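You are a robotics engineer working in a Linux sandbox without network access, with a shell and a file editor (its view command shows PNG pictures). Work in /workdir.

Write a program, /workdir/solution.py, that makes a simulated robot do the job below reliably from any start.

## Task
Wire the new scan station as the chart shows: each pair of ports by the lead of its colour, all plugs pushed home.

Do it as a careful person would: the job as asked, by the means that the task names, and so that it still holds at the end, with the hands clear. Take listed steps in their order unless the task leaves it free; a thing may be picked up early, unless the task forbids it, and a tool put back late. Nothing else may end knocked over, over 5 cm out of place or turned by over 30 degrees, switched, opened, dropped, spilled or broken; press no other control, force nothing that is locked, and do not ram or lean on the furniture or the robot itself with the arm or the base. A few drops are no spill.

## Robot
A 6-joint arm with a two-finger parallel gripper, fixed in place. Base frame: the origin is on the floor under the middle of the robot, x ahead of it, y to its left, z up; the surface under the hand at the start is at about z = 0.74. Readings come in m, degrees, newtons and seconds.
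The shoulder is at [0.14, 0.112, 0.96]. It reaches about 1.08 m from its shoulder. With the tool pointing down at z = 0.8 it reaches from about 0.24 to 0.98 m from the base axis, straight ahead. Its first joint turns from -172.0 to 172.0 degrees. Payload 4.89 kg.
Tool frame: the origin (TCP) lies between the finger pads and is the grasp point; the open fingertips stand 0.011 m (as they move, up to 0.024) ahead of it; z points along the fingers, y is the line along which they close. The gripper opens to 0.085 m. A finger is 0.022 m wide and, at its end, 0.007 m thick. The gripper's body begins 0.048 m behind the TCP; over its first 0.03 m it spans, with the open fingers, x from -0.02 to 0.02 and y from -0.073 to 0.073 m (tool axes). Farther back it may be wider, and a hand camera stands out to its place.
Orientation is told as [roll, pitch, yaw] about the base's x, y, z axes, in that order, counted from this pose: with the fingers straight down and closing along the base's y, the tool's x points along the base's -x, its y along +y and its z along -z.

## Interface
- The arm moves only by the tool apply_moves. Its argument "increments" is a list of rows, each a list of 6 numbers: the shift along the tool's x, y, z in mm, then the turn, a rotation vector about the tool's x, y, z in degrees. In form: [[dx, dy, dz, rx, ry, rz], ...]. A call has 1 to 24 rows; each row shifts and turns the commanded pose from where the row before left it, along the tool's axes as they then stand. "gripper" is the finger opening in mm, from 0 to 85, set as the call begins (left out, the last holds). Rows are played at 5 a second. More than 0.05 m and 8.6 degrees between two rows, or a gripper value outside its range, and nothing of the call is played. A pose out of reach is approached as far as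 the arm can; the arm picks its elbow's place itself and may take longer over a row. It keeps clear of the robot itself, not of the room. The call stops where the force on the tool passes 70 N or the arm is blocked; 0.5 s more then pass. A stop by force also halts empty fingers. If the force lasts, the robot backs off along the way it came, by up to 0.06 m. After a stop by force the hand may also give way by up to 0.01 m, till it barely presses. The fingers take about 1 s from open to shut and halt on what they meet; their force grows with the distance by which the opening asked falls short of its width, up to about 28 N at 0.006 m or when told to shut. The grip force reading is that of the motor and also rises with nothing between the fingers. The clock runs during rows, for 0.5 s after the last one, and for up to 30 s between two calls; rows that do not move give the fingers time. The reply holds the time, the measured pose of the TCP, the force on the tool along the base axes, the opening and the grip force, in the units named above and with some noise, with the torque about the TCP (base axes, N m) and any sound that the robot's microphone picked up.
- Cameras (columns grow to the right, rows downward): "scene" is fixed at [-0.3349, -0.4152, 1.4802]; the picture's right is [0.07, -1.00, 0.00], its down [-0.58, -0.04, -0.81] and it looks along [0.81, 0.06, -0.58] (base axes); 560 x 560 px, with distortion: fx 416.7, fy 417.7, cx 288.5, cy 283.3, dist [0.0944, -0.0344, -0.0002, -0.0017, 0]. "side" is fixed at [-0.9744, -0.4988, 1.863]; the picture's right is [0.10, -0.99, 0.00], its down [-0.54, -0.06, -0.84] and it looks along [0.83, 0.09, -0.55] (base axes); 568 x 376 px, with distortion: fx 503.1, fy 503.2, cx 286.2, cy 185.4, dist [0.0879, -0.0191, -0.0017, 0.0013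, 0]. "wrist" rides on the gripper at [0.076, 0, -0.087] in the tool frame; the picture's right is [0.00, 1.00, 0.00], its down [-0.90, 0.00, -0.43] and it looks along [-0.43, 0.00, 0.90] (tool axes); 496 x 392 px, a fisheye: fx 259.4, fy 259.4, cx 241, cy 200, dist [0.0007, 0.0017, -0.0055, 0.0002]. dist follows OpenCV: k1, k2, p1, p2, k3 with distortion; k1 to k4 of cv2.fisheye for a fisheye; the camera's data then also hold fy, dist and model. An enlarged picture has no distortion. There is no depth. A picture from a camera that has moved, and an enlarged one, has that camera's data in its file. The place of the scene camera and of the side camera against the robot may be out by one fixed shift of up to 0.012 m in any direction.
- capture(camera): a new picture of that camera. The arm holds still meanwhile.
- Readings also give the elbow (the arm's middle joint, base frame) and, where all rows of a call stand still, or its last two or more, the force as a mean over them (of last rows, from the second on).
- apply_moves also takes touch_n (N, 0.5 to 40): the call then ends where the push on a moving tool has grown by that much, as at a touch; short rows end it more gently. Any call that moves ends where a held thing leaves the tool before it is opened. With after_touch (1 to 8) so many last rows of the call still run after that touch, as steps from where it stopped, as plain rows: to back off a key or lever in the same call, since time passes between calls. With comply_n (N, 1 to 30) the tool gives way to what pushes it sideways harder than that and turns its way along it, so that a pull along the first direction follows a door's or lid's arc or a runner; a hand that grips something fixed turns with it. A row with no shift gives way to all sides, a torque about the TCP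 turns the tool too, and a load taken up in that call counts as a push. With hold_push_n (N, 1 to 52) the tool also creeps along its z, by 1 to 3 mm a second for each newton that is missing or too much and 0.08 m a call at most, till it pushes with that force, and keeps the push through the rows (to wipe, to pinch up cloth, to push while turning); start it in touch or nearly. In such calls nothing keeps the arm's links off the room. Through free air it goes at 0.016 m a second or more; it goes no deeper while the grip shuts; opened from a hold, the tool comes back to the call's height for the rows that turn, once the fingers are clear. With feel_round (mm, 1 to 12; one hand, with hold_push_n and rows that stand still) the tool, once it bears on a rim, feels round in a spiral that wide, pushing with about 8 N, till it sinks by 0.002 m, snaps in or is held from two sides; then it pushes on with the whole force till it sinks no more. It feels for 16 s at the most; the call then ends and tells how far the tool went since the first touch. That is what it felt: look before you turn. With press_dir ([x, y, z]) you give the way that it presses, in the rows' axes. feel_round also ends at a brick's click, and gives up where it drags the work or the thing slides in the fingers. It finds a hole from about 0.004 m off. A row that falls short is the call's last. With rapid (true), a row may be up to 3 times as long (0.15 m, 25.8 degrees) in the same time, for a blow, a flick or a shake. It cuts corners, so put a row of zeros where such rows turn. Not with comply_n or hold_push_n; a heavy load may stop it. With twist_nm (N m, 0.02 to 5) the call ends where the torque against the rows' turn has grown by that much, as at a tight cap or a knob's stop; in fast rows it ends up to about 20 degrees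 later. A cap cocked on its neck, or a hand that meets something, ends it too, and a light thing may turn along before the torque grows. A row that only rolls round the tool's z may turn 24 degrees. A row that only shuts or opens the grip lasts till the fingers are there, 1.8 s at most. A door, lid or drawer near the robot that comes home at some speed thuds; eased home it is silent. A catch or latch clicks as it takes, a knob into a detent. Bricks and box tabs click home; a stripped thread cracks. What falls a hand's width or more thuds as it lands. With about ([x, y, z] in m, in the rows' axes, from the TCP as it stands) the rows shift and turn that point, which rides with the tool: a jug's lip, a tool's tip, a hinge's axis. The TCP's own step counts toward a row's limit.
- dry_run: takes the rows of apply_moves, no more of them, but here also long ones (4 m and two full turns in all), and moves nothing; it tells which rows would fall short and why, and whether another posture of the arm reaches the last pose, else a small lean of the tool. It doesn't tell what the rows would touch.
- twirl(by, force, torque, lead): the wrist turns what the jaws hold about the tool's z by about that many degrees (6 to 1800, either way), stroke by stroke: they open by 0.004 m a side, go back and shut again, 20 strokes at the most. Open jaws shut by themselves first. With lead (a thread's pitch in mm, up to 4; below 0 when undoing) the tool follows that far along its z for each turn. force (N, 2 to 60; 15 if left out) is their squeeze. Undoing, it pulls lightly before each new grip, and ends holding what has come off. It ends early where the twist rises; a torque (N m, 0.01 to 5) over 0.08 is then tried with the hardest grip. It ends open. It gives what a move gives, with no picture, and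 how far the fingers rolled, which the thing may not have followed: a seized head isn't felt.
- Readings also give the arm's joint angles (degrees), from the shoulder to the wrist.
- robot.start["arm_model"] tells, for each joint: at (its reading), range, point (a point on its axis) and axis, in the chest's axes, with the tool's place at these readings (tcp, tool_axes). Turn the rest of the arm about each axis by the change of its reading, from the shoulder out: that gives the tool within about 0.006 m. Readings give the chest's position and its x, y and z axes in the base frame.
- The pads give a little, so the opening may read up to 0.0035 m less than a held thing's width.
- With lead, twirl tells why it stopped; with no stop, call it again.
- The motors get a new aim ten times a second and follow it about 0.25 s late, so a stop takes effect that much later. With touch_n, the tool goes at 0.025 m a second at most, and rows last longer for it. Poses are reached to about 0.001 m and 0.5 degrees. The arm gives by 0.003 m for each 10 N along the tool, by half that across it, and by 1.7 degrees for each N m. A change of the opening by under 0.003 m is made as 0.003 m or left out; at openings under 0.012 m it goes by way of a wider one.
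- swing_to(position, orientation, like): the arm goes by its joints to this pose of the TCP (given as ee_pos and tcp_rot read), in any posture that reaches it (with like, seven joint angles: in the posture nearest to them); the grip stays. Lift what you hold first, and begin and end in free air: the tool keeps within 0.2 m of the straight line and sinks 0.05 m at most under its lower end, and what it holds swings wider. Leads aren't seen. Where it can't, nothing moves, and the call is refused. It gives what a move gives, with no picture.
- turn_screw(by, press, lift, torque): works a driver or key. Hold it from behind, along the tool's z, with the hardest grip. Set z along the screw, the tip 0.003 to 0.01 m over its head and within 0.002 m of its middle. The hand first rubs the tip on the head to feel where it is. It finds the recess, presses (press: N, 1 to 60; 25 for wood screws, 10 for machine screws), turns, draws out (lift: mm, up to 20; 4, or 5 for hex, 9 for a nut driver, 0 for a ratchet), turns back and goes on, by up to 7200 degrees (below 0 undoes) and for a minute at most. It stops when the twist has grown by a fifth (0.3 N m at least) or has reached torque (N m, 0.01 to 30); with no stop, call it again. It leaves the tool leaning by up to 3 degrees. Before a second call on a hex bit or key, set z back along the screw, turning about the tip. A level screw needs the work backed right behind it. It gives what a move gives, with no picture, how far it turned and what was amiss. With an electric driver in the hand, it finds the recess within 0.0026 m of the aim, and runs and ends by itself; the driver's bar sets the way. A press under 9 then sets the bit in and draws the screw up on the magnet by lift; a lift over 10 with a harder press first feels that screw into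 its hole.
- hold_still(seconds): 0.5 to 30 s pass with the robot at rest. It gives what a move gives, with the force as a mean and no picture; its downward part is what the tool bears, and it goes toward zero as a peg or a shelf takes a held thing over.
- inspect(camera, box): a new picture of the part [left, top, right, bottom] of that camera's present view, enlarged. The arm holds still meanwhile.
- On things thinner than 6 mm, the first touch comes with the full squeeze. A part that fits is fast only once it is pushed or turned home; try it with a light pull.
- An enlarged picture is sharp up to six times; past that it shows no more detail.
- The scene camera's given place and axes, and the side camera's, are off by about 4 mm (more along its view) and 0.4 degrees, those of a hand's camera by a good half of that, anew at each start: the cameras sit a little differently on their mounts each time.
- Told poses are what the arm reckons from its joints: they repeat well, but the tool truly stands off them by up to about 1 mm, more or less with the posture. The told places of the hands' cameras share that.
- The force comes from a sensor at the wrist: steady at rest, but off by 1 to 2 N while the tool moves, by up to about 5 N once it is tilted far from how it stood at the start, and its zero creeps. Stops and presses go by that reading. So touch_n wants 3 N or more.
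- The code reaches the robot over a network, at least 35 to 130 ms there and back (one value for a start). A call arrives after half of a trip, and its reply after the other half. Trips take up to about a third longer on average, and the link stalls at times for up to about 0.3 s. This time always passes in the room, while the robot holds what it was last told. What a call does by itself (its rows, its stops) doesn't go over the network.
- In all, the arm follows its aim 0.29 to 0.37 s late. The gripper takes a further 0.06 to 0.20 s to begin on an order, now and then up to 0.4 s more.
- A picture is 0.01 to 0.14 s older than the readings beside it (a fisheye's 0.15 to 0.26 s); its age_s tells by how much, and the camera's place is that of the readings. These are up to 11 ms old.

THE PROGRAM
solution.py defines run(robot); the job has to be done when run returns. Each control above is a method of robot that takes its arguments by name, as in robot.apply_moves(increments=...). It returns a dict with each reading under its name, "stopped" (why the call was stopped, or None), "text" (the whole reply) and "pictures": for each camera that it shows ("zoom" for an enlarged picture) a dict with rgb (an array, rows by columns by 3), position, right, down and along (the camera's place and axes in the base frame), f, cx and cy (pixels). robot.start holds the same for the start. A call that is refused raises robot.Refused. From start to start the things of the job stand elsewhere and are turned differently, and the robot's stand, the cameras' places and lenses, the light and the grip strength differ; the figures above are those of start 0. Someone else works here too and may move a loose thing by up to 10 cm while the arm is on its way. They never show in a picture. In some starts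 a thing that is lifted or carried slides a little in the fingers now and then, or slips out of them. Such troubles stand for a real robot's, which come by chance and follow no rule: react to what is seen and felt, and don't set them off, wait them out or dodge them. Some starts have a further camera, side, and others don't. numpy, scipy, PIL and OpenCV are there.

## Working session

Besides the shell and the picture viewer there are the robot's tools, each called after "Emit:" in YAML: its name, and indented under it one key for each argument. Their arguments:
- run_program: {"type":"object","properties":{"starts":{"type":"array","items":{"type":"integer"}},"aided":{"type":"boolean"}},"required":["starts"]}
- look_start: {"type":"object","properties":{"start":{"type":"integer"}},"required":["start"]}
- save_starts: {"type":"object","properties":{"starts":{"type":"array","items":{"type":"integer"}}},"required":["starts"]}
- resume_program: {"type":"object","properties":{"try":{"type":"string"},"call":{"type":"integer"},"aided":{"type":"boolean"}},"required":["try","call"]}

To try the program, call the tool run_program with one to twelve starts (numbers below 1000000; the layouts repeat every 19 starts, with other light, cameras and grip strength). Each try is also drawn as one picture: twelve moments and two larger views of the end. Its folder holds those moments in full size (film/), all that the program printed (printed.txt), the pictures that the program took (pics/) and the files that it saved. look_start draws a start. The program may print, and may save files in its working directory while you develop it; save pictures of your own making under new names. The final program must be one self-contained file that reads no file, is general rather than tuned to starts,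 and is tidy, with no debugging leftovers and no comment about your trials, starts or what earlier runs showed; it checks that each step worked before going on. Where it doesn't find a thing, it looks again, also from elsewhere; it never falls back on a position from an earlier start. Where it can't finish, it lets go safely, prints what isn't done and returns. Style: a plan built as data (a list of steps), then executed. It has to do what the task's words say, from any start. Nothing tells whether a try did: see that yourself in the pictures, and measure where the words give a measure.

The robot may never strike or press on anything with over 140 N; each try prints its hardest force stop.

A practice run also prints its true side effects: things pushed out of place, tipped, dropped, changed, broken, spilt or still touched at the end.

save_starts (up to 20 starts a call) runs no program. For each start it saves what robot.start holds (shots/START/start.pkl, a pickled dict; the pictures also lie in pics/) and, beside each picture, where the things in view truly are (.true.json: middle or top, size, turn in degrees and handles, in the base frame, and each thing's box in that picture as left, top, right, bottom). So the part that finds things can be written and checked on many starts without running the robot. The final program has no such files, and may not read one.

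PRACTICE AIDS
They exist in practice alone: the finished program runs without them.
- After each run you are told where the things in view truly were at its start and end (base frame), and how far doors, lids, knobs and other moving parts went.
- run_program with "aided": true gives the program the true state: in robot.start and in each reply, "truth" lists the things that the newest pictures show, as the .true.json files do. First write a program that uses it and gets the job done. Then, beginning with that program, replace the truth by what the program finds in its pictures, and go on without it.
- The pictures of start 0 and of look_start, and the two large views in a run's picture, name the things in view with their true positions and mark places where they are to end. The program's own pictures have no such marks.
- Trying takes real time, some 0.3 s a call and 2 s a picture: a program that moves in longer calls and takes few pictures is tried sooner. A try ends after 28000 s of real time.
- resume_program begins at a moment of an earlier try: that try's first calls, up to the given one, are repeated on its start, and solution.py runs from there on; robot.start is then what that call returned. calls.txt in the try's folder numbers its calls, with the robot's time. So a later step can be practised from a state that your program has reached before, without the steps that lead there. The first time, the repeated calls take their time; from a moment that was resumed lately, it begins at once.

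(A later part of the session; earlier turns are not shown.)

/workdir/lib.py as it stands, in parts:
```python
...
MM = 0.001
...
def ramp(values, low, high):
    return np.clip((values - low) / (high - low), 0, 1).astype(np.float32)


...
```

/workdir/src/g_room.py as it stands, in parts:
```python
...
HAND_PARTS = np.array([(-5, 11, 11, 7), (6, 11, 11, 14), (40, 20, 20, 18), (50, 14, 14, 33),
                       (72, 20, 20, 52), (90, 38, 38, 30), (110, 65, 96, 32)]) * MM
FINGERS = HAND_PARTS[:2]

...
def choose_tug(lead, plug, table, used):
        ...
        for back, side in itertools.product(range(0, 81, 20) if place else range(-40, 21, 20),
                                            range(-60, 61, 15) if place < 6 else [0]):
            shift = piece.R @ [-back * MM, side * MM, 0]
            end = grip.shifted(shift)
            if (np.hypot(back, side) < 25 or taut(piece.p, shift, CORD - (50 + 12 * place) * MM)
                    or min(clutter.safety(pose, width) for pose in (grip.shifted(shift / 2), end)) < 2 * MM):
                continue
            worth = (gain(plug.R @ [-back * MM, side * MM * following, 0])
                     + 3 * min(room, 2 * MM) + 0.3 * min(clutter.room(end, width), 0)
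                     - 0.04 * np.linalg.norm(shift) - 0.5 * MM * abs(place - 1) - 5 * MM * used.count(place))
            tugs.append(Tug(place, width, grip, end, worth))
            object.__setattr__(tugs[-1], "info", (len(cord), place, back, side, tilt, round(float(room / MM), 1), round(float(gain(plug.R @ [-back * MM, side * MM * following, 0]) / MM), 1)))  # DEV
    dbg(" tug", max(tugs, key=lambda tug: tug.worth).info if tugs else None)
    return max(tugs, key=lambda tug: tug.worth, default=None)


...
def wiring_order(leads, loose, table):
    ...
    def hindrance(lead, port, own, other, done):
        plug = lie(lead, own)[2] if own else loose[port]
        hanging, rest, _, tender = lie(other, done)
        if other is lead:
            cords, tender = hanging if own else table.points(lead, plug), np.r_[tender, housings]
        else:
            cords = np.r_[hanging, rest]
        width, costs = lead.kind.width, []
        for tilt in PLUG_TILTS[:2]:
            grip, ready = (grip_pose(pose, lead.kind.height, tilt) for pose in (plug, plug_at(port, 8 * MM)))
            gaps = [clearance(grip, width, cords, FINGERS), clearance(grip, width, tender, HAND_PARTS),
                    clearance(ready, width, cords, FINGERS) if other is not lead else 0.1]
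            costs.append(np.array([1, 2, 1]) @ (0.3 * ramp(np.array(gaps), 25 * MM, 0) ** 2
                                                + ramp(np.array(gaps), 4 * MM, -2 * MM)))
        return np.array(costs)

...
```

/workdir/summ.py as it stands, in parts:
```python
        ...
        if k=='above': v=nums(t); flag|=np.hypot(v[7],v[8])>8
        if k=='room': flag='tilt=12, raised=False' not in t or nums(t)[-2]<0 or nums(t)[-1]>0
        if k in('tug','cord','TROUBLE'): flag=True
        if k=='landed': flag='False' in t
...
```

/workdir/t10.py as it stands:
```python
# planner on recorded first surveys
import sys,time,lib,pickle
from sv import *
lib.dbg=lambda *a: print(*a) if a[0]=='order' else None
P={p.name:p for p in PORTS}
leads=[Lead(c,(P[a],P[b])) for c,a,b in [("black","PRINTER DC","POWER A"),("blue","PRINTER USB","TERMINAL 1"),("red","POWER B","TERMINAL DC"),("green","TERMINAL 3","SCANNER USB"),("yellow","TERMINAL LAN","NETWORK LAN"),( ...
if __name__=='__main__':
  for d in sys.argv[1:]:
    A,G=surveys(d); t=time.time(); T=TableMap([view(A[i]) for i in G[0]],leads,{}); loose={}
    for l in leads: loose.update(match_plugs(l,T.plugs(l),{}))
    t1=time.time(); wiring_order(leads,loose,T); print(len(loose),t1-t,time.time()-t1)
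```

View /workdir/tmp/tugs0.png

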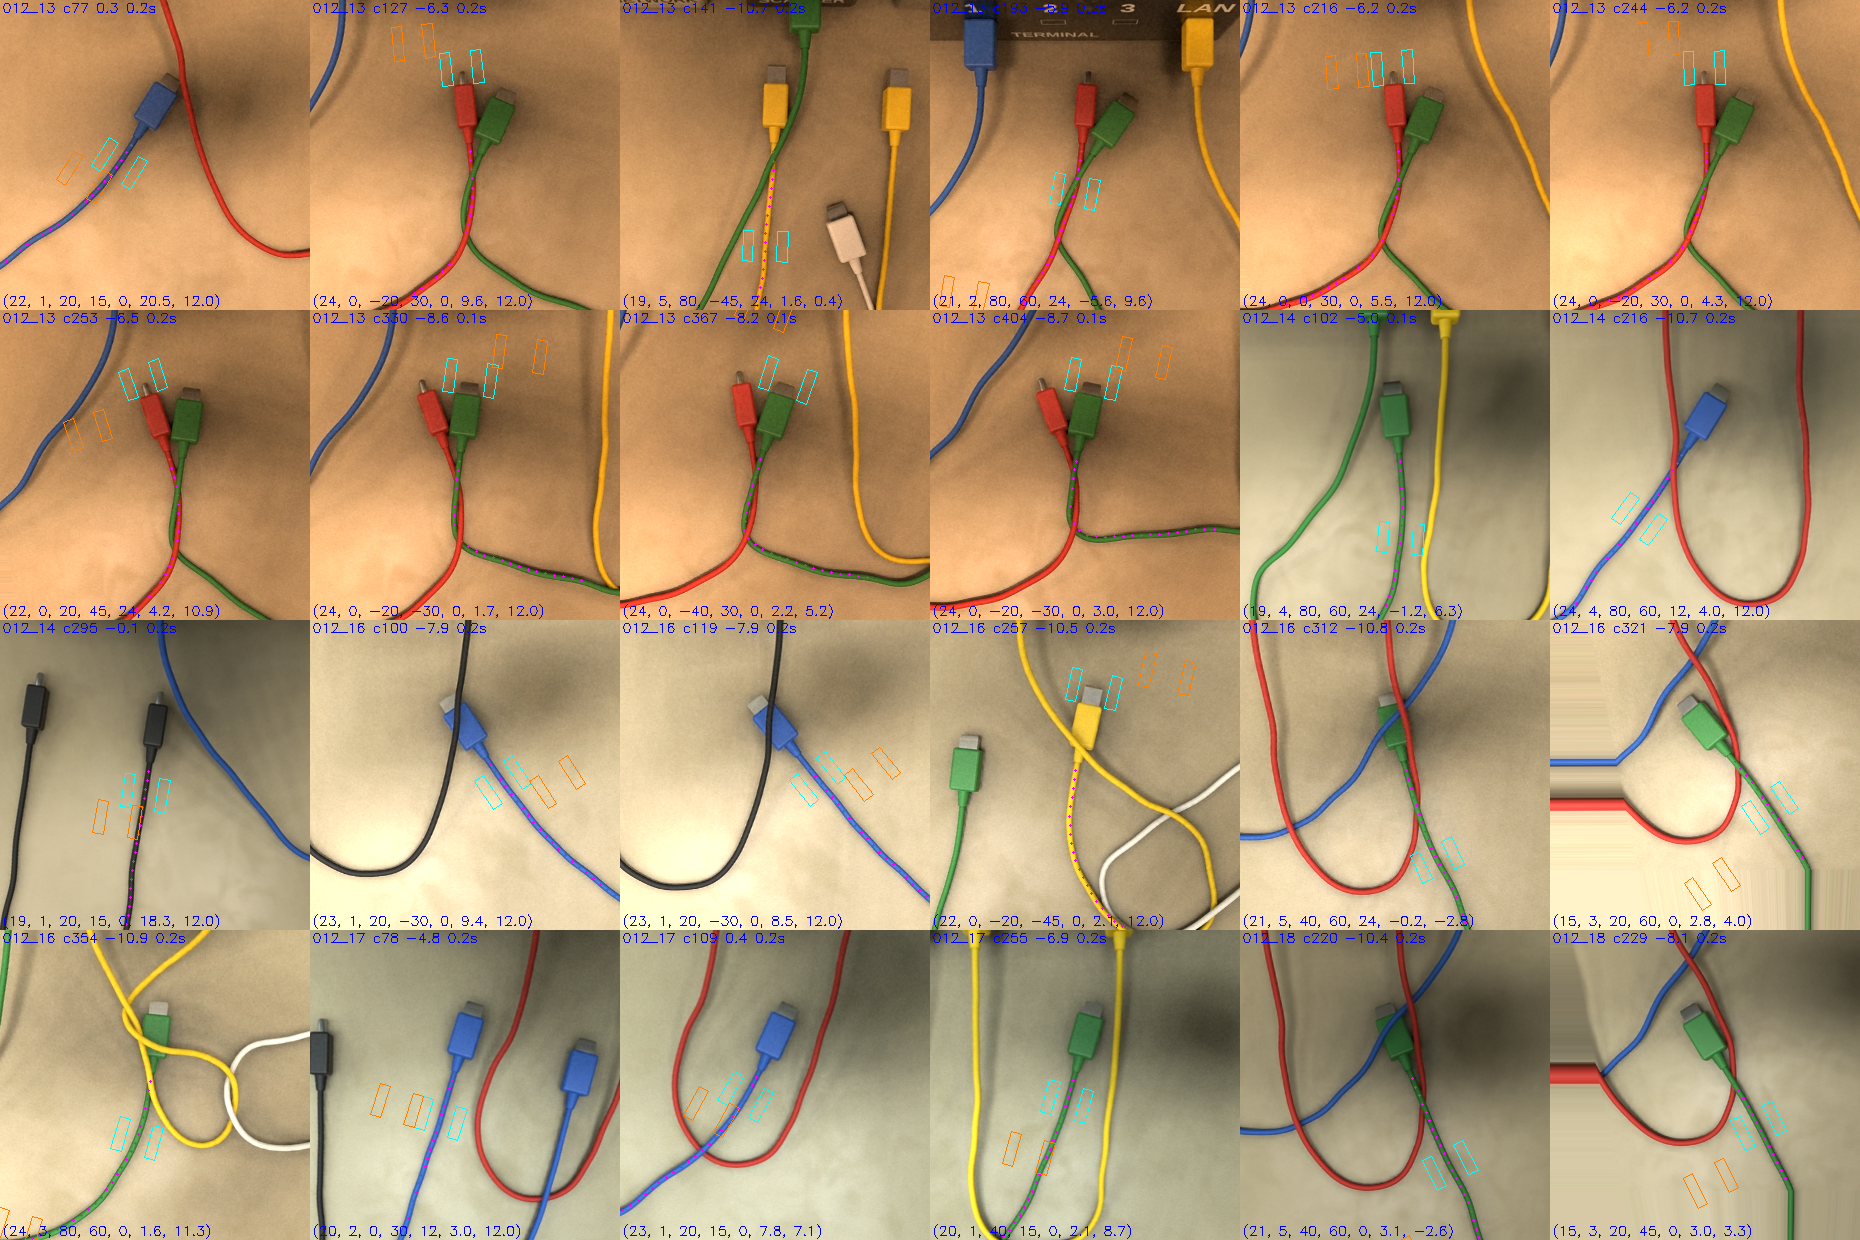

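View /workdir/tmp/tugs1.png

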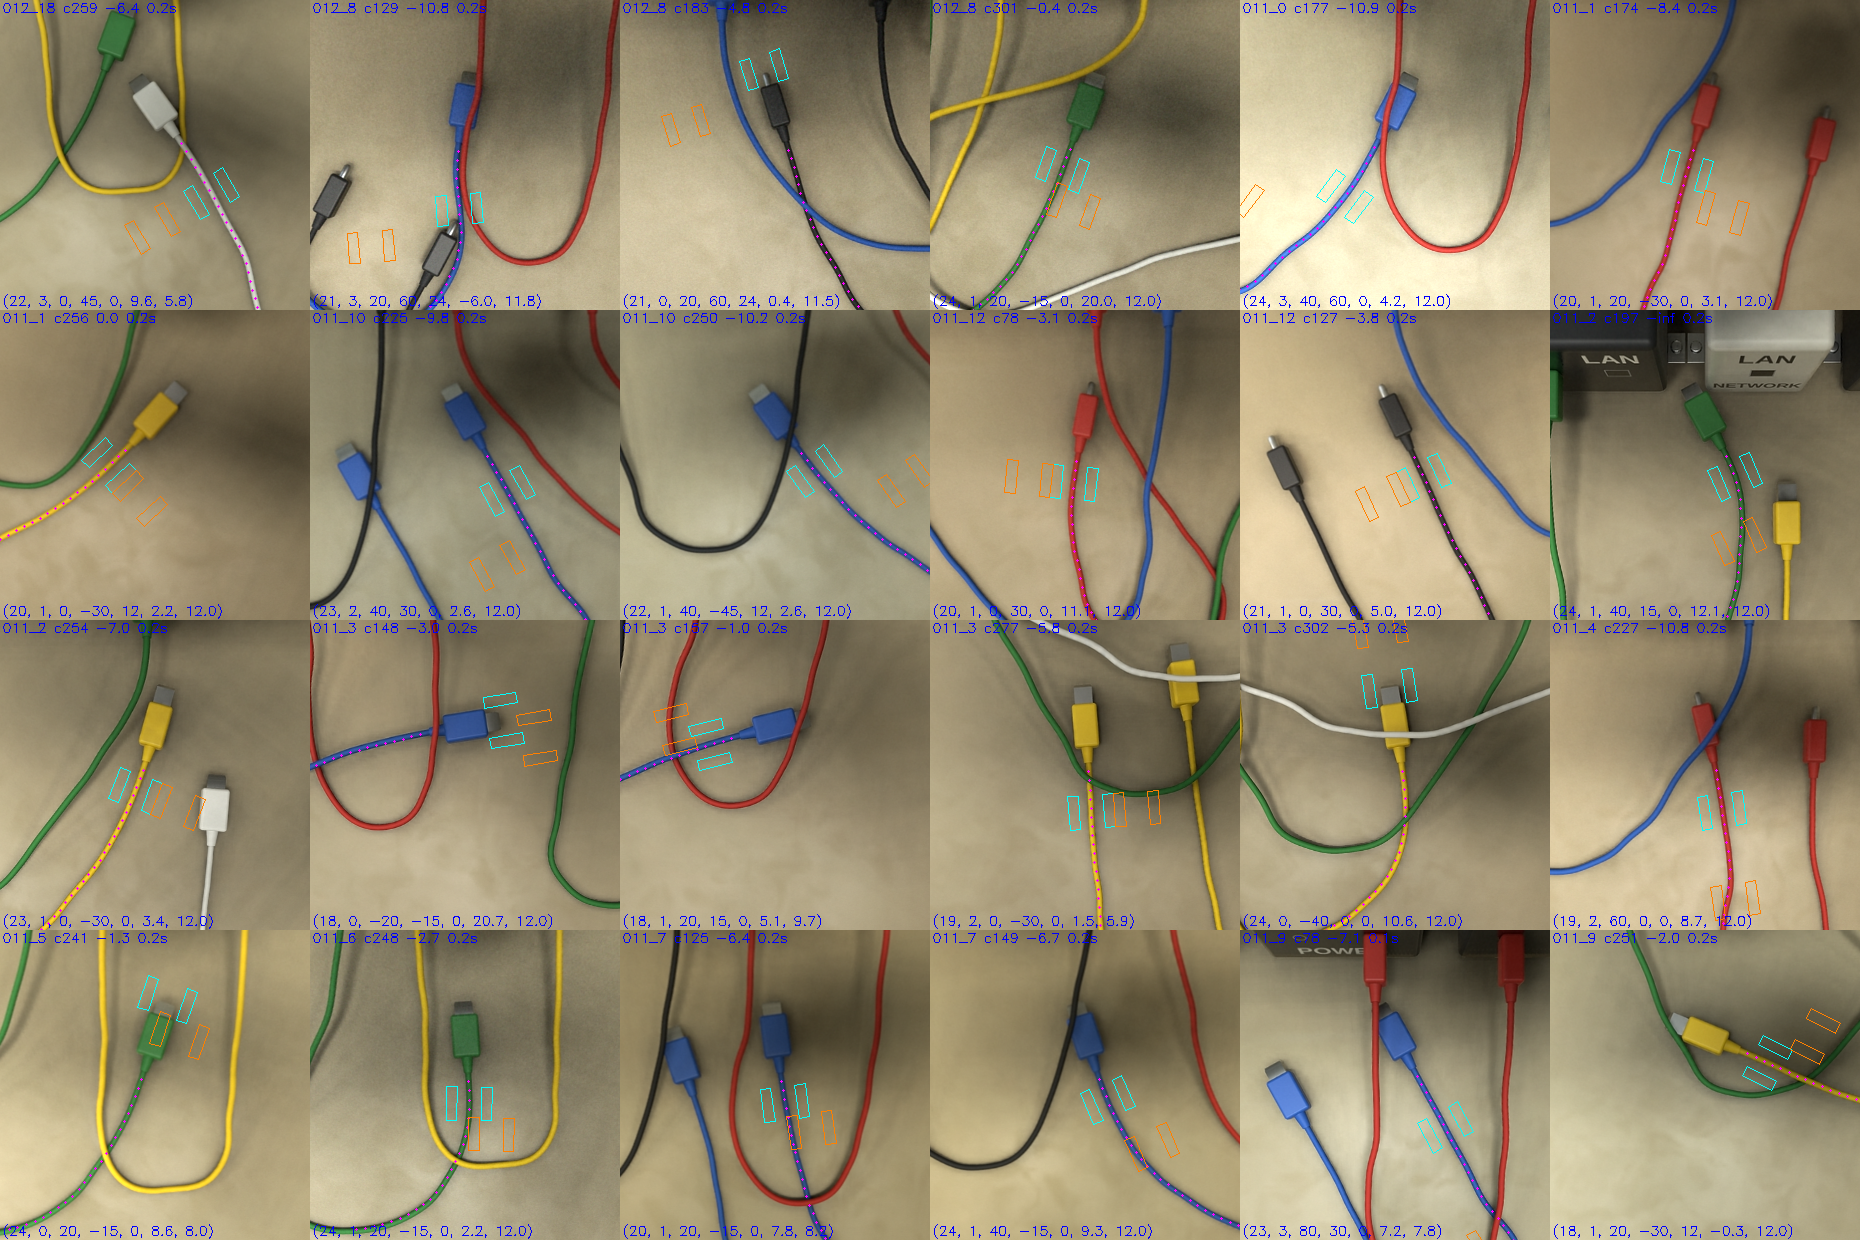

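```bash
cd /workdir && python3 - <<'EOF'
def sub(f,a,b,n=1):
    s=open(f).read(); assert s.count(a)==1,(f,a,s.count(a)); open(f,'w').write(s.replace(a,b))
f='src/g_room.py'
sub(f,"FINGERS = HAND_PARTS[:2]","FINGERS = np.array([(-5, 11, 11, 9)]) * MM")
sub(f,"+ 3 * min(room, 2 * MM) + 0.3","+ 2 * min(room, 2 * MM) + 4 * min(room, 0) + 0.3")
sub(f,"ramp(np.array(gaps), 25 * MM, 0) ** 2","ramp(np.array(gaps), 30 * MM, 0) ** 2")
sub(f,"ramp(np.array(gaps), 4 * MM, -2 * MM)","ramp(np.array(gaps), 8 * MM, 0)")
s=open('summ.py').read()
s=s.replace("""flag='tilt=12, raised=False' not in t or nums(t)[-2]<0 or nums(t)[-1]>0""","""flag=not t.startswith('room 12') or nums(t)[1]<0.5 or 'True' in t; t=t.replace('Effort','').replace('hindered=False','')""").replace("if k in('tug','cord','TROUBLE')","if k in('tug','TROUBLE')")
open('summ.py','w').write(s)
EOF
./build.sh; OMP_NUM_THREADS=1 python3 t12.py runs/012_* runs/011_*; python3 t10.py runs/012_start1[368] | cut -c1-400
```

```text
42
order 4.927333778012544 [('red', 'POWER B'), ('red', 'TERMINAL DC'), ('green', 'TERMINAL 3'), ('yellow', 'TERMINAL LAN'), ('yellow', 'NETWORK LAN'), ('green', 'SCANNER USB'), ('white', 'SCALE USB'), ('white', 'TERMINAL 2'), ('blue', 'TERMINAL 1')]
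9 1.1261394023895264 0.20714855194091797
order 6.31481136973016 [('black', 'POWER A'), ('blue', 'TERMINAL 1'), ('blue', 'PRINTER USB'), ('black', 'PRINTER DC'), ('red', 'POWER B'), ('red', 'TERMINAL DC'), ('yellow', 'TERMINAL LAN'), ('yellow', 'NETWORK LAN'), ('green', 'SCANNER USB'), ('green', 'TERMINAL 3'), ('white', 'TERMINAL 2'), ('white', 'SCALE USB')]
12 1.479722499847412 0.9335496425628662
order 4.453371120542288 [('black', 'PRINTER DC'), ('black', 'POWER A'), ('blue', 'TERMINAL 1'), ('blue', 'PRINTER USB'), ('red', 'POWER B'), ('red', 'TERMINAL DC'), ('yellow', 'TERMINAL LAN'), ('yellow', 'NETWORK LAN'), ('green', 'TERMINAL 3'), ('green', 'SCANNER USB'), ('white', 'SCALE USB'), ('white', 'TERMINAL 2')]
12 1.2984755039215088 0.9185929298400879
```

Emit:
run_program:
  starts: [13,16,18,14,8,3,10,7,9,5,17,0]

```text
start 13: the program ran to its end; ended at 899 s after 509 calls; force stops 0; side effects: none; picture: runs/013_start13/film.png
truly, at the start (base frame, m): black lead middle [0.644, -0.034, 0.743]; black plug middle [0.701, -0.155, 0.746], turned -172.0 degrees; black plug middle [0.621, -0.165, 0.746], turned -172.0 degrees; blue lead middle [0.537, -0.141, 0.742]; blue plug middle [0.605, -0.255, 0.745], turned -167.0 degrees; blue plug middle [0.527, -0.274, 0.745], turned -167.0 degrees; red lead middle [0.31, -0.354, 0.744]; red plug middle [0.435, -0.349, 0.746], turned -111.0 degrees; red plug middle [0.427, -0.431, 0.746], turned -110.0 degrees; green lead middle [0.279, -0.392, 0.743]; green plug middle [0.396, -0.46, 0.746], turned -136.0 degrees; green plug middle [0.335, -0.513, 0.745], turned -138.0 degrees; yellow lead middle [0.187, -0.549, 0.744]; yellow plug middle [0.3, -0.62, 0.747], turned -137.0 degrees; yellow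 plug middle [0.242, -0.674, 0.747], turned -138.0 degrees; white lead middle [0.069, -0.571, 0.742]
truly, at the end (base frame, m): black lead middle [0.621, -0.196, 0.759]; black plug middle [0.757, -0.234, 0.78], turned -135.0 degrees; black plug middle [0.656, -0.335, 0.78], turned -135.0 degrees; blue lead middle [0.553, -0.282, 0.76]; blue plug middle [0.722, -0.269, 0.78], turned -135.0 degrees; blue plug middle [0.539, -0.451, 0.78], turned -135.0 degrees; red lead middle [0.485, -0.363, 0.76]; red plug middle [0.625, -0.366, 0.78], turned -135.0 degrees; red plug middle [0.569, -0.422, 0.78], turned -135.0 degrees; green lead middle [0.358, -0.492, 0.761]; green plug middle [0.48, -0.511, 0.78], turned -135.0 degrees; green plug middle [0.324, -0.667, 0.78], turned -135.0 degrees; yellow lead middle [0.331, -0.483, 0.757]; yellow plug middle [0.451, -0.542, 0.78], turned -135.0 degrees; yellow plug middle [0.392, -0.601, 0.78], turned -135.0 degrees; white lead middle [0.325, -0.55, 0.769]
Trying again: a finger landed on something.
Trying again: a finger landed on something.
Trying again: there is no room to grip the green plug.
All plugs are home.

start 16: the program ran to its end; ended at 690 s after 409 calls; force stops 0; side effects: none; picture: runs/013_start16/film.png
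truly, at the start (base frame, m): black lead middle [0.657, -0.118, 0.743]; black plug middle [0.761, -0.201, 0.746], turned -146.0 degrees; black plug middle [0.694, -0.246, 0.746], turned -146.0 degrees; blue lead middle [0.448, -0.271, 0.742]; blue plug middle [0.581, -0.257, 0.745], turned -101.0 degrees; blue plug middle [0.565, -0.335, 0.745], turned -101.0 degrees; red lead middle [0.36, -0.389, 0.743]; red plug middle [0.483, -0.442, 0.746], turned -131.0 degrees; red plug middle [0.43, -0.502, 0.746], turned -130.0 degrees; green lead middle [0.261, -0.394, 0.743]; green plug middle [0.395, -0.43, 0.745], turned -121.0 degrees; green plug middle [0.34, -0.494, 0.745], turned -122.0 degrees; yellow lead middle [0.135, -0.582, 0.745]; yellow plug middle [0.266, -0.577, 0.747], turned -109.0 degrees; yellow plug middle [0.252, -0.657, 0.747], turned -106.0 degrees; white lead middle [0.129, -0.593, 0.743]
truly, at the end (base frame, m): black lead middle [0.618, -0.199, 0.758]; black plug middle [0.757, -0.234, 0.78], turned -135.0 degrees; black plug middle [0.656, -0.335, 0.78], turned -135.0 degrees; blue lead middle [0.552, -0.283, 0.76]; blue plug middle [0.722, -0.269, 0.78], turned -135.0 degrees; blue plug middle [0.539, -0.451, 0.78], turned -135.0 degrees; red lead middle [0.508, -0.306, 0.759]; red plug middle [0.625, -0.366, 0.78], turned -135.0 degrees; red plug middle [0.569, -0.422, 0.78], turned -135.0 degrees; green lead middle [0.361, -0.499, 0.758]; green plug middle [0.479, -0.511, 0.78], turned -135.0 degrees; green plug middle [0.323, -0.667, 0.78], turned -135.0 degrees; yellow lead middle [0.362, -0.488, 0.76]; yellow plug middle [0.451, -0.542, 0.78], turned -135.0 degrees; yellow plug middle [0.392, -0.602, 0.78], turned -135.0 degrees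; white lead middle [0.326, -0.548, 0.769]
All plugs are home.

start 18: the program ran to its end; ended at 679 s after 402 calls; force stops 0; side effects: none; picture: runs/013_start18/film.png
truly, at the start (base frame, m): black lead middle [0.622, -0.182, 0.742]; black plug middle [0.713, -0.28, 0.746], turned -155.0 degrees; black plug middle [0.64, -0.314, 0.746], turned -155.0 degrees; blue lead middle [0.485, -0.312, 0.742]; blue plug middle [0.606, -0.368, 0.745], turned -133.0 degrees; blue plug middle [0.552, -0.427, 0.745], turned -133.0 degrees; red lead middle [0.452, -0.53, 0.743]; red plug middle [0.584, -0.513, 0.746], turned -102.0 degrees; red plug middle [0.57, -0.592, 0.746], turned -102.0 degrees; green lead middle [0.382, -0.474, 0.744]; green plug middle [0.505, -0.533, 0.746], turned -135.0 degrees; green plug middle [0.447, -0.587, 0.746], turned -130.0 degrees; yellow lead middle [0.271, -0.651, 0.743]; yellow plug middle [0.399, -0.694, 0.747], turned -126.0 degrees; yellow plug middle [0.352, -0.759, 0.747], turned -126.0 degrees; white lead middle [0.135, -0.614, 0.739]
truly, at the end (base frame, m): black lead middle [0.727, -0.302, 0.758]; black plug middle [0.863, -0.34, 0.78], turned -135.0 degrees; black plug middle [0.762, -0.441, 0.78], turned -135.0 degrees; blue lead middle [0.659, -0.389, 0.76]; blue plug middle [0.828, -0.375, 0.78], turned -135.0 degrees; blue plug middle [0.645, -0.558, 0.78], turned -135.0 degrees; red lead middle [0.613, -0.413, 0.759]; red plug middle [0.731, -0.472, 0.78], turned -135.0 degrees; red plug middle [0.675, -0.528, 0.78], turned -135.0 degrees; green lead middle [0.426, -0.613, 0.76]; green plug middle [0.585, -0.617, 0.78], turned -135.0 degrees; green plug middle [0.429, -0.773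, 0.78], turned -135.0 degrees; yellow lead middle [0.439, -0.588, 0.758]; yellow plug middle [0.557, -0.648, 0.78], turned -135.0 degrees; yellow plug middle [0.498, -0.708, 0.78], turned -135.0 degrees; white lead middle [0.431, -0.657, 0.768]
All plugs are home.

start 14: the program ran to its end; ended at 665 s after 393 calls; force stops 0; side effects: none; picture: runs/013_start14/film.png
truly, at the start (base frame, m): black lead middle [0.799, -0.118, 0.743]; black plug middle [0.907, -0.197, 0.746], turned -144.0 degrees; black plug middle [0.842, -0.244, 0.746], turned -144.0 degrees; blue lead middle [0.653, -0.229, 0.742]; blue plug middle [0.774, -0.283, 0.745], turned -132.0 degrees; blue plug middle [0.721, -0.343, 0.745], turned -130.0 degrees; red lead middle [0.672, -0.316, 0.743]; red plug middle [0.788, -0.378, 0.746], turned -135.0 degrees; red plug middle [0.732, -0.435, 0.746], turned -134.0 degrees; green lead middle [0.568, -0.337, 0.742]; green plug middle [0.668, -0.426, 0.745], turned -149.0 degrees; green plug middle [0.6, -0.467, 0.745], turned -149.0 degrees; yellow lead middle [0.458, -0.483, 0.743]; yellow plug middle [0.528, -0.599, 0.747], turned -166.0 degrees; yellow plug middle [0.45, -0.618, 0.747], turned -166.0 degrees; white lead middle [0.286, -0.691, 0.742]
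truly, at the end (base frame, m): black lead middle [0.794, -0.235, 0.759]; black plug middle [0.934, -0.269, 0.78], turned -135.0 degrees; black plug middle [0.833, -0.37, 0.78], turned -135.0 degrees; blue lead middle [0.73, -0.317, 0.761]; blue plug middle [0.898, -0.304, 0.78], turned -135.0 degrees; blue plug middle [0.716, -0.487, 0.78], turned -135.0 degrees; red lead middle [0.681, -0.345, 0.759]; red plug middle [0.802, -0.401, 0.78], turned -135.0 degrees; red plug middle [0.746, -0.457, 0.78], turned -135.0 degrees; green lead middle [0.498, -0.542, 0.758]; green plug middle [0.657, -0.546, 0.78], turned -135.0 degrees; green plug middle [0.5, -0.702, 0.78], turned -135.0 degrees; yellow lead middle [0.511, -0.516, 0.759]; yellow plug middle [0.628, -0.577, 0.78], turned -135.0 degrees; yellow plug middle [0.569, -0.637, 0.78], turned -135.0 degrees; white lead middle [0.501, -0.585, 0.77]
Trying again: the blue plug has slid in the fingers.
All plugs are home.

start 8: the program ran to its end; ended at 648 s after 374 calls; force stops 0; side effects: none; picture: runs/013_start8/film.png
truly, at the start (base frame, m): black lead middle [0.571, -0.067, 0.742]; black plug middle [0.646, -0.177, 0.746], turned -163.0 degrees; black plug middle [0.569, -0.2, 0.746], turned -163.0 degrees; blue lead middle [0.586, -0.159, 0.744]; blue plug middle [0.694, -0.238, 0.745], turned -148.0 degrees; blue plug middle [0.626, -0.279, 0.745], turned -148.0 degrees; red lead middle [0.454, -0.277, 0.743]; red plug middle [0.573, -0.335, 0.746], turned -133.0 degrees; red plug middle [0.519, -0.393, 0.746], turned -133.0 degrees; green lead middle [0.409, -0.381, 0.742]; green plug middle [0.498, -0.481, 0.745], turned -156.0 degrees; green plug middle [0.424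, -0.513, 0.745], turned -156.0 degrees; yellow lead middle [0.287, -0.519, 0.743]; yellow plug middle [0.408, -0.579, 0.747], turned -134.0 degrees; yellow plug middle [0.353, -0.637, 0.747], turned -134.0 degrees; white lead middle [0.226, -0.454, 0.743]
truly, at the end (base frame, m): black lead middle [0.683, -0.207, 0.761]; black plug middle [0.828, -0.234, 0.78], turned -135.0 degrees; black plug middle [0.727, -0.335, 0.78], turned -135.0 degrees; blue lead middle [0.648, -0.271, 0.764]; blue plug middle [0.792, -0.269, 0.78], turned -135.0 degrees; blue plug middle [0.61, -0.451, 0.78], turned -135.0 degrees; red lead middle [0.583, -0.302, 0.758]; red plug middle [0.696, -0.366, 0.78], turned -135.0 degrees; red plug middle [0.64, -0.422, 0.78], turned -135.0 degrees; green lead middle [0.39, -0.508, 0.757]; green plug middle [0.551, -0.511, 0.78], turned -135.0 degrees; green plug middle [0.394, -0.667, 0.78], turned -135.0 degrees; yellow lead middle [0.448, -0.488, 0.772]; yellow plug middle [0.522, -0.542, 0.78], turned -135.0 degrees; yellow plug middle [0.463, -0.601, 0.78], turned -135.0 degrees; white lead middle [0.399, -0.548, 0.767]
All plugs are home.

start 3: the program ran to its end; ended at 591 s after 361 calls; force stops 0; side effects: none; picture: runs/013_start3/film.png
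truly, at the start (base frame, m): black lead middle [0.648, -0.109, 0.743]; black plug middle [0.771, -0.161, 0.746], turned -130.0 degrees; black plug middle [0.719, -0.222, 0.746], turned -130.0 degrees; blue lead middle [0.438, -0.141, 0.742]; blue plug middle [0.558, -0.201, 0.745], turned -132.0 degrees; blue plug middle [0.504, -0.254, 0.746], turned -135.0 degrees; red lead middle [0.49, -0.239, 0.743]; red plug middle [0.609, -0.298, 0.746], turned -133.0 degrees; red plug middle [0.555, -0.356, 0.746], turned -133.0 degrees; green lead middle [0.425, -0.314, 0.742]; green plug middle [0.53, -0.398, 0.745], turned -148.0 degrees; green plug middle [0.462, -0.441, 0.745], turned -148.0 degrees; yellow lead middle [0.279, -0.332, 0.743]; yellow plug middle [0.403, -0.386, 0.747], turned -131.0 degrees; yellow plug middle [0.35, -0.447, 0.747], turned -131.0 degrees; white lead middle [0.262, -0.485, 0.742]
truly, at the end (base frame, m): black lead middle [0.691, -0.126, 0.759]; black plug middle [0.828, -0.163, 0.78], turned -135.0 degrees; black plug middle [0.727, -0.264, 0.78], turned -135.0 degrees; blue lead middle [0.623, -0.211, 0.762]; blue plug middle [0.792, -0.199, 0.78], turned -135.0 degrees; blue plug middle [0.61, -0.381, 0.78], turned -135.0 degrees; red lead middle [0.585, -0.23, 0.759]; red plug middle [0.696, -0.296, 0.78], turned -135.0 degrees; red plug middle [0.64, -0.351, 0.78], turned -135.0 degrees; green lead middle [0.392, -0.435, 0.76]; green plug middle [0.551, -0.44, 0.78], turned -135.0 degrees; green plug middle [0.394, -0.596, 0.78], turned -135.0 degrees; yellow lead middle [0.408, -0.407, 0.758]; yellow plug middle [0.522, -0.472, 0.78], turned -135.0 degrees; yellow plug middle [0.463, -0.531, 0.78], turned -135.0 degrees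; white lead middle [0.395, -0.481, 0.768]
All plugs are home.

start 10: the program ran to its end; ended at 605 s after 377 calls; force stops 0; side effects: none; picture: runs/013_start10/film.png
truly, at the start (base frame, m): black lead middle [0.707, -0.194, 0.743]; black plug middle [0.812, -0.276, 0.746], turned -145.0 degrees; black plug middle [0.746, -0.321, 0.746], turned -145.0 degrees; blue lead middle [0.524, -0.312, 0.742]; blue plug middle [0.657, -0.307, 0.745], turned -106.0 degrees; blue plug middle [0.636, -0.385, 0.745], turned -106.0 degrees; red lead middle [0.48, -0.421, 0.743]; red plug middle [0.601, -0.478, 0.746], turned -133.0 degrees; red plug middle [0.549, -0.533, 0.746], turned -132.0 degrees; green lead middle [0.421, -0.461, 0.743]; green plug middle [0.502, -0.563, 0.745], turned -155.0 degrees; green plug middle [0.437, -0.595, 0.745], turned -158.0 degrees; yellow lead middle [0.3, -0.562, 0.743]; yellow plug middle [0.411, -0.64, 0.747], turned -142.0 degrees; yellow plug middle [0.348, -0.688, 0.747], turned -142.0 degrees; white lead middle [0.152, -0.645, 0.742]
truly, at the end (base frame, m): black lead middle [0.69, -0.268, 0.759]; black plug middle [0.828, -0.305, 0.78], turned -135.0 degrees; black plug middle [0.727, -0.406, 0.78], turned -135.0 degrees; blue lead middle [0.623, -0.354, 0.76]; blue plug middle [0.792, -0.34, 0.78], turned -135.0 degrees; blue plug middle [0.61, -0.522, 0.78], turned -135.0 degrees; red lead middle [0.556, -0.432, 0.76]; red plug middle [0.696, -0.437, 0.78], turned -135.0 degrees; red plug middle [0.64, -0.493, 0.78], turned -135.0 degrees; green lead middle [0.43, -0.562, 0.761]; green plug middle [0.551, -0.581, 0.78], turned -135.0 degrees; green plug middle [0.394, -0.738,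 0.78], turned -135.0 degrees; yellow lead middle [0.404, -0.552, 0.758]; yellow plug middle [0.522, -0.613, 0.78], turned -135.0 degrees; yellow plug middle [0.463, -0.672, 0.78], turned -135.0 degrees; white lead middle [0.396, -0.621, 0.77]
All plugs are home.

start 7: the program ran to its end; ended at 649 s after 375 calls; force stops 0; side effects: none; picture: runs/013_start7/film.png
truly, at the start (base frame, m): black lead middle [0.607, -0.275, 0.743]; black plug middle [0.739, -0.297, 0.746], turned -117.0 degrees; black plug middle [0.703, -0.368, 0.746], turned -117.0 degrees; blue lead middle [0.482, -0.32, 0.744]; blue plug middle [0.609, -0.353, 0.745], turned -117.0 degrees; blue plug middle [0.575, -0.413, 0.746], turned -121.0 degrees; red lead middle [0.486, -0.417, 0.743]; red plug middle [0.587, -0.504, 0.746], turned -148.0 degrees; red plug middle [0.52, -0.546, 0.746], turned -148.0 degrees; green lead middle [0.361, -0.449, 0.742]; green plug middle [0.445, -0.553, 0.745], turned -159.0 degrees; green plug middle [0.371, -0.582, 0.745], turned -159.0 degrees; yellow lead middle [0.292, -0.607, 0.743]; yellow plug middle [0.416, -0.661, 0.747], turned -131.0 degrees; yellow plug middle [0.364, -0.722, 0.747], turned -131.0 degrees; white lead middle [0.133, -0.739, 0.742]
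truly, at the end (base frame, m): black lead middle [0.657, -0.302, 0.758]; black plug middle [0.792, -0.34, 0.78], turned -135.0 degrees; black plug middle [0.691, -0.441, 0.78], turned -135.0 degrees; blue lead middle [0.587, -0.389, 0.761]; blue plug middle [0.757, -0.375, 0.78], turned -135.0 degrees; blue plug middle [0.574, -0.558, 0.78], turned -135.0 degrees; red lead middle [0.545, -0.411, 0.758]; red plug middle [0.66, -0.472, 0.78], turned -135.0 degrees; red plug middle [0.604, -0.528, 0.78], turned -135.0 degrees; green lead middle [0.357, -0.611, 0.759]; green plug middle [0.515, -0.617, 0.78], turned -135.0 degrees; green plug middle [0.359, -0.773, 0.78], turned -135.0 degrees; yellow lead middle [0.365, -0.592, 0.758]; yellow plug middle [0.487, -0.648, 0.78], turned -135.0 degrees; yellow plug middle [0.427, -0.708, 0.78], turned -135.0 degrees; white lead middle [0.36, -0.656, 0.77]
All plugs are home.

start 9: the program ran to its end; ended at 609 s after 364 calls; force stops 0; side effects: none; picture: runs/013_start9/film.png
truly, at the start (base frame, m): black lead middle [0.689, 0.023, 0.743]; black plug middle [0.776, -0.078, 0.746], turned -157.0 degrees; black plug middle [0.703, -0.11, 0.746], turned -157.0 degrees; blue lead middle [0.549, -0.202, 0.742]; blue plug middle [0.682, -0.199, 0.745], turned -106.0 degrees; blue plug middle [0.66, -0.276, 0.745], turned -106.0 degrees; red lead middle [0.452, -0.308, 0.743]; red plug middle [0.585, -0.312, 0.746], turned -109.0 degrees; red plug middle [0.559, -0.387, 0.746], turned -109.0 degrees; green lead middle [0.382, -0.374, 0.742]; green plug middle [0.512, -0.406, 0.745], turned -121.0 degrees; green plug middle [0.47, -0.474, 0.745], turned -121.0 degrees; yellow lead middle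 [0.271, -0.289, 0.742]; yellow plug middle [0.382, -0.366, 0.747], turned -143.0 degrees; yellow plug middle [0.318, -0.416, 0.747], turned -142.0 degrees; white lead middle [0.116, -0.512, 0.742]
truly, at the end (base frame, m): black lead middle [0.688, -0.128, 0.76]; black plug middle [0.828, -0.163, 0.78], turned -135.0 degrees; black plug middle [0.727, -0.264, 0.78], turned -135.0 degrees; blue lead middle [0.623, -0.212, 0.76]; blue plug middle [0.792, -0.198, 0.78], turned -135.0 degrees; blue plug middle [0.61, -0.381, 0.78], turned -135.0 degrees; red lead middle [0.58, -0.234, 0.759]; red plug middle [0.696, -0.295, 0.78], turned -135.0 degrees; red plug middle [0.64, -0.351, 0.78], turned -135.0 degrees; green lead middle [0.39, -0.437, 0.758]; green plug middle [0.55, -0.44, 0.78], turned -135.0 degrees; green plug middle [0.394, -0.597, 0.78], turned -135.0 degrees; yellow lead middle [0.399, -0.416, 0.759]; yellow plug middle [0.522, -0.471, 0.78], turned -135.0 degrees; yellow plug middle [0.463, -0.531, 0.78], turned -135.0 degrees; white lead middle [0.395, -0.48, 0.77]
All plugs are home.

start 5: the program ran to its end; ended at 578 s after 339 calls; force stops 0; side effects: none; picture: runs/013_start5/film.png
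truly, at the start (base frame, m): black lead middle [0.616, -0.002, 0.743]; black plug middle [0.734, -0.063, 0.746], turned -135.0 degrees; black plug middle [0.678, -0.12, 0.746], turned -135.0 degrees; blue lead middle [0.507, -0.178, 0.742]; blue plug middle [0.631, -0.226, 0.745], turned -129.0 degrees; blue plug middle [0.581, -0.288, 0.745], turned -129.0 degrees; red lead middle [0.409, -0.24, 0.743]; red plug middle [0.53, -0.297, 0.746], turned -133.0 degrees; red plug middle [0.475, -0.356, 0.746], turned -133.0 degrees; green lead middle [0.307, -0.291, 0.744]; green plug middle [0.428, -0.371, 0.745], turned -138.0 degrees; green plug middle [0.352, -0.402, 0.748], turned -132.0 degrees; yellow lead middle [0.299, -0.413, 0.743]; yellow plug middle [0.378, -0.523, 0.747], turned -163.0 degrees; yellow plug middle [0.301, -0.547, 0.747], turned -163.0 degrees; white lead middle [0.082, -0.415, 0.742]
truly, at the end (base frame, m): black lead middle [0.617, -0.129, 0.76]; black plug middle [0.757, -0.163, 0.78], turned -135.0 degrees; black plug middle [0.656, -0.264, 0.78], turned -135.0 degrees; blue lead middle [0.553, -0.211, 0.761]; blue plug middle [0.722, -0.198, 0.78], turned -135.0 degrees; blue plug middle [0.539, -0.381, 0.78], turned -135.0 degrees; red lead middle [0.515, -0.229, 0.759]; red plug middle [0.625, -0.295, 0.78], turned -135.0 degrees; red plug middle [0.569, -0.351, 0.78], turned -135.0 degrees; green lead middle [0.321, -0.436, 0.759]; green plug middle [0.48, -0.44, 0.78], turned -135.0 degrees; green plug middle [0.324, -0.596, 0.78], turned -135.0 degrees; yellow lead middle [0.328, -0.416, 0.758]; yellow plug middle [0.452, -0.471, 0.78], turned -135.0 degrees; yellow plug middle [0.392, -0.531, 0.78], turned -135.0 degrees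; white lead middle [0.325, -0.48, 0.77]
All plugs are home.

start 17: the program ran to its end; ended at 590 s after 360 calls; force stops 0; side effects: none; picture: runs/013_start17/film.png
truly, at the start (base frame, m): black lead middle [0.689, 0.036, 0.743]; black plug middle [0.806, -0.028, 0.746], turned -136.0 degrees; black plug middle [0.748, -0.083, 0.746], turned -136.0 degrees; blue lead middle [0.597, -0.062, 0.743]; blue plug middle [0.689, -0.158, 0.745], turned -152.0 degrees; blue plug middle [0.621, -0.193, 0.745], turned -157.0 degrees; red lead middle [0.619, -0.157, 0.743]; red plug middle [0.695, -0.275, 0.746], turned -165.0 degrees; red plug middle [0.613, -0.282, 0.746], turned -155.0 degrees; green lead middle [0.434, -0.3, 0.742]; green plug middle [0.531, -0.392, 0.745], turned -151.0 degrees; green plug middle [0.462, -0.431, 0.745], turned -151.0 degrees; yellow lead middle [0.294, -0.421, 0.743]; yellow plug middle [0.425, -0.458, 0.747], turned -123.0 degrees; yellow plug middle [0.381, -0.525, 0.747], turned -123.0 degrees; white lead middle [0.133, -0.453, 0.742]
truly, at the end (base frame, m): black lead middle [0.723, -0.093, 0.759]; black plug middle [0.863, -0.128, 0.78], turned -135.0 degrees; black plug middle [0.762, -0.229, 0.78], turned -135.0 degrees; blue lead middle [0.659, -0.176, 0.762]; blue plug middle [0.828, -0.163, 0.78], turned -135.0 degrees; blue plug middle [0.645, -0.345, 0.78], turned -135.0 degrees; red lead middle [0.617, -0.198, 0.758]; red plug middle [0.731, -0.26, 0.78], turned -135.0 degrees; red plug middle [0.675, -0.316, 0.78], turned -135.0 degrees; green lead middle [0.427, -0.4, 0.759]; green plug middle [0.586, -0.405, 0.78], turned -135.0 degrees; green plug middle [0.43, -0.561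, 0.78], turned -135.0 degrees; yellow lead middle [0.434, -0.381, 0.758]; yellow plug middle [0.557, -0.436, 0.78], turned -135.0 degrees; yellow plug middle [0.498, -0.495, 0.78], turned -135.0 degrees; white lead middle [0.43, -0.445, 0.77]
All plugs are home.

start 0: the program ran to its end; ended at 589 s after 354 calls; force stops 0; side effects: none; picture: runs/013_start0/film.png
truly, at the start (base frame, m): black lead middle [0.766, 0.007, 0.743]; black plug middle [0.89, -0.04, 0.746], turned -128.0 degrees; black plug middle [0.841, -0.103, 0.746], turned -128.0 degrees; blue lead middle [0.649, -0.04, 0.742]; blue plug middle [0.726, -0.149, 0.745], turned -162.0 degrees; blue plug middle [0.65, -0.173, 0.745], turned -162.0 degrees; red lead middle [0.467, -0.255, 0.745]; red plug middle [0.591, -0.331, 0.746], turned -129.0 degrees; red plug middle [0.514, -0.364, 0.746], turned -130.0 degrees; green lead middle [0.42, -0.225, 0.742]; green plug middle [0.551, -0.25, 0.745], turned -119.0 degrees; green plug middle [0.514, -0.321, 0.745], turned -118.0 degrees; yellow lead middle [0.374, -0.353, 0.743]; yellow plug middle [0.453, -0.458, 0.747], turned -159.0 degrees; yellow plug middle [0.382, -0.491, 0.747], turned -162.0 degrees; white lead middle [0.186, -0.532, 0.742]
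truly, at the end (base frame, m): black lead middle [0.723, -0.094, 0.759]; black plug middle [0.863, -0.128, 0.78], turned -135.0 degrees; black plug middle [0.762, -0.229, 0.78], turned -135.0 degrees; blue lead middle [0.659, -0.176, 0.762]; blue plug middle [0.828, -0.163, 0.78], turned -135.0 degrees; blue plug middle [0.645, -0.345, 0.78], turned -135.0 degrees; red lead middle [0.619, -0.196, 0.758]; red plug middle [0.731, -0.26, 0.78], turned -137.0 degrees; red plug middle [0.675, -0.316, 0.78], turned -135.0 degrees; green lead middle [0.427, -0.4, 0.761]; green plug middle [0.586, -0.405, 0.78], turned -135.0 degrees; green plug middle [0.43, -0.561, 0.78], turned -135.0 degrees; yellow lead middle [0.438, -0.376, 0.757]; yellow plug middle [0.557, -0.436, 0.78], turned -135.0 degrees; yellow plug middle [0.498, -0.495, 0.78], turned -135.0 degrees; white lead middle [0.431, -0.444, 0.77]
All plugs are home.
```

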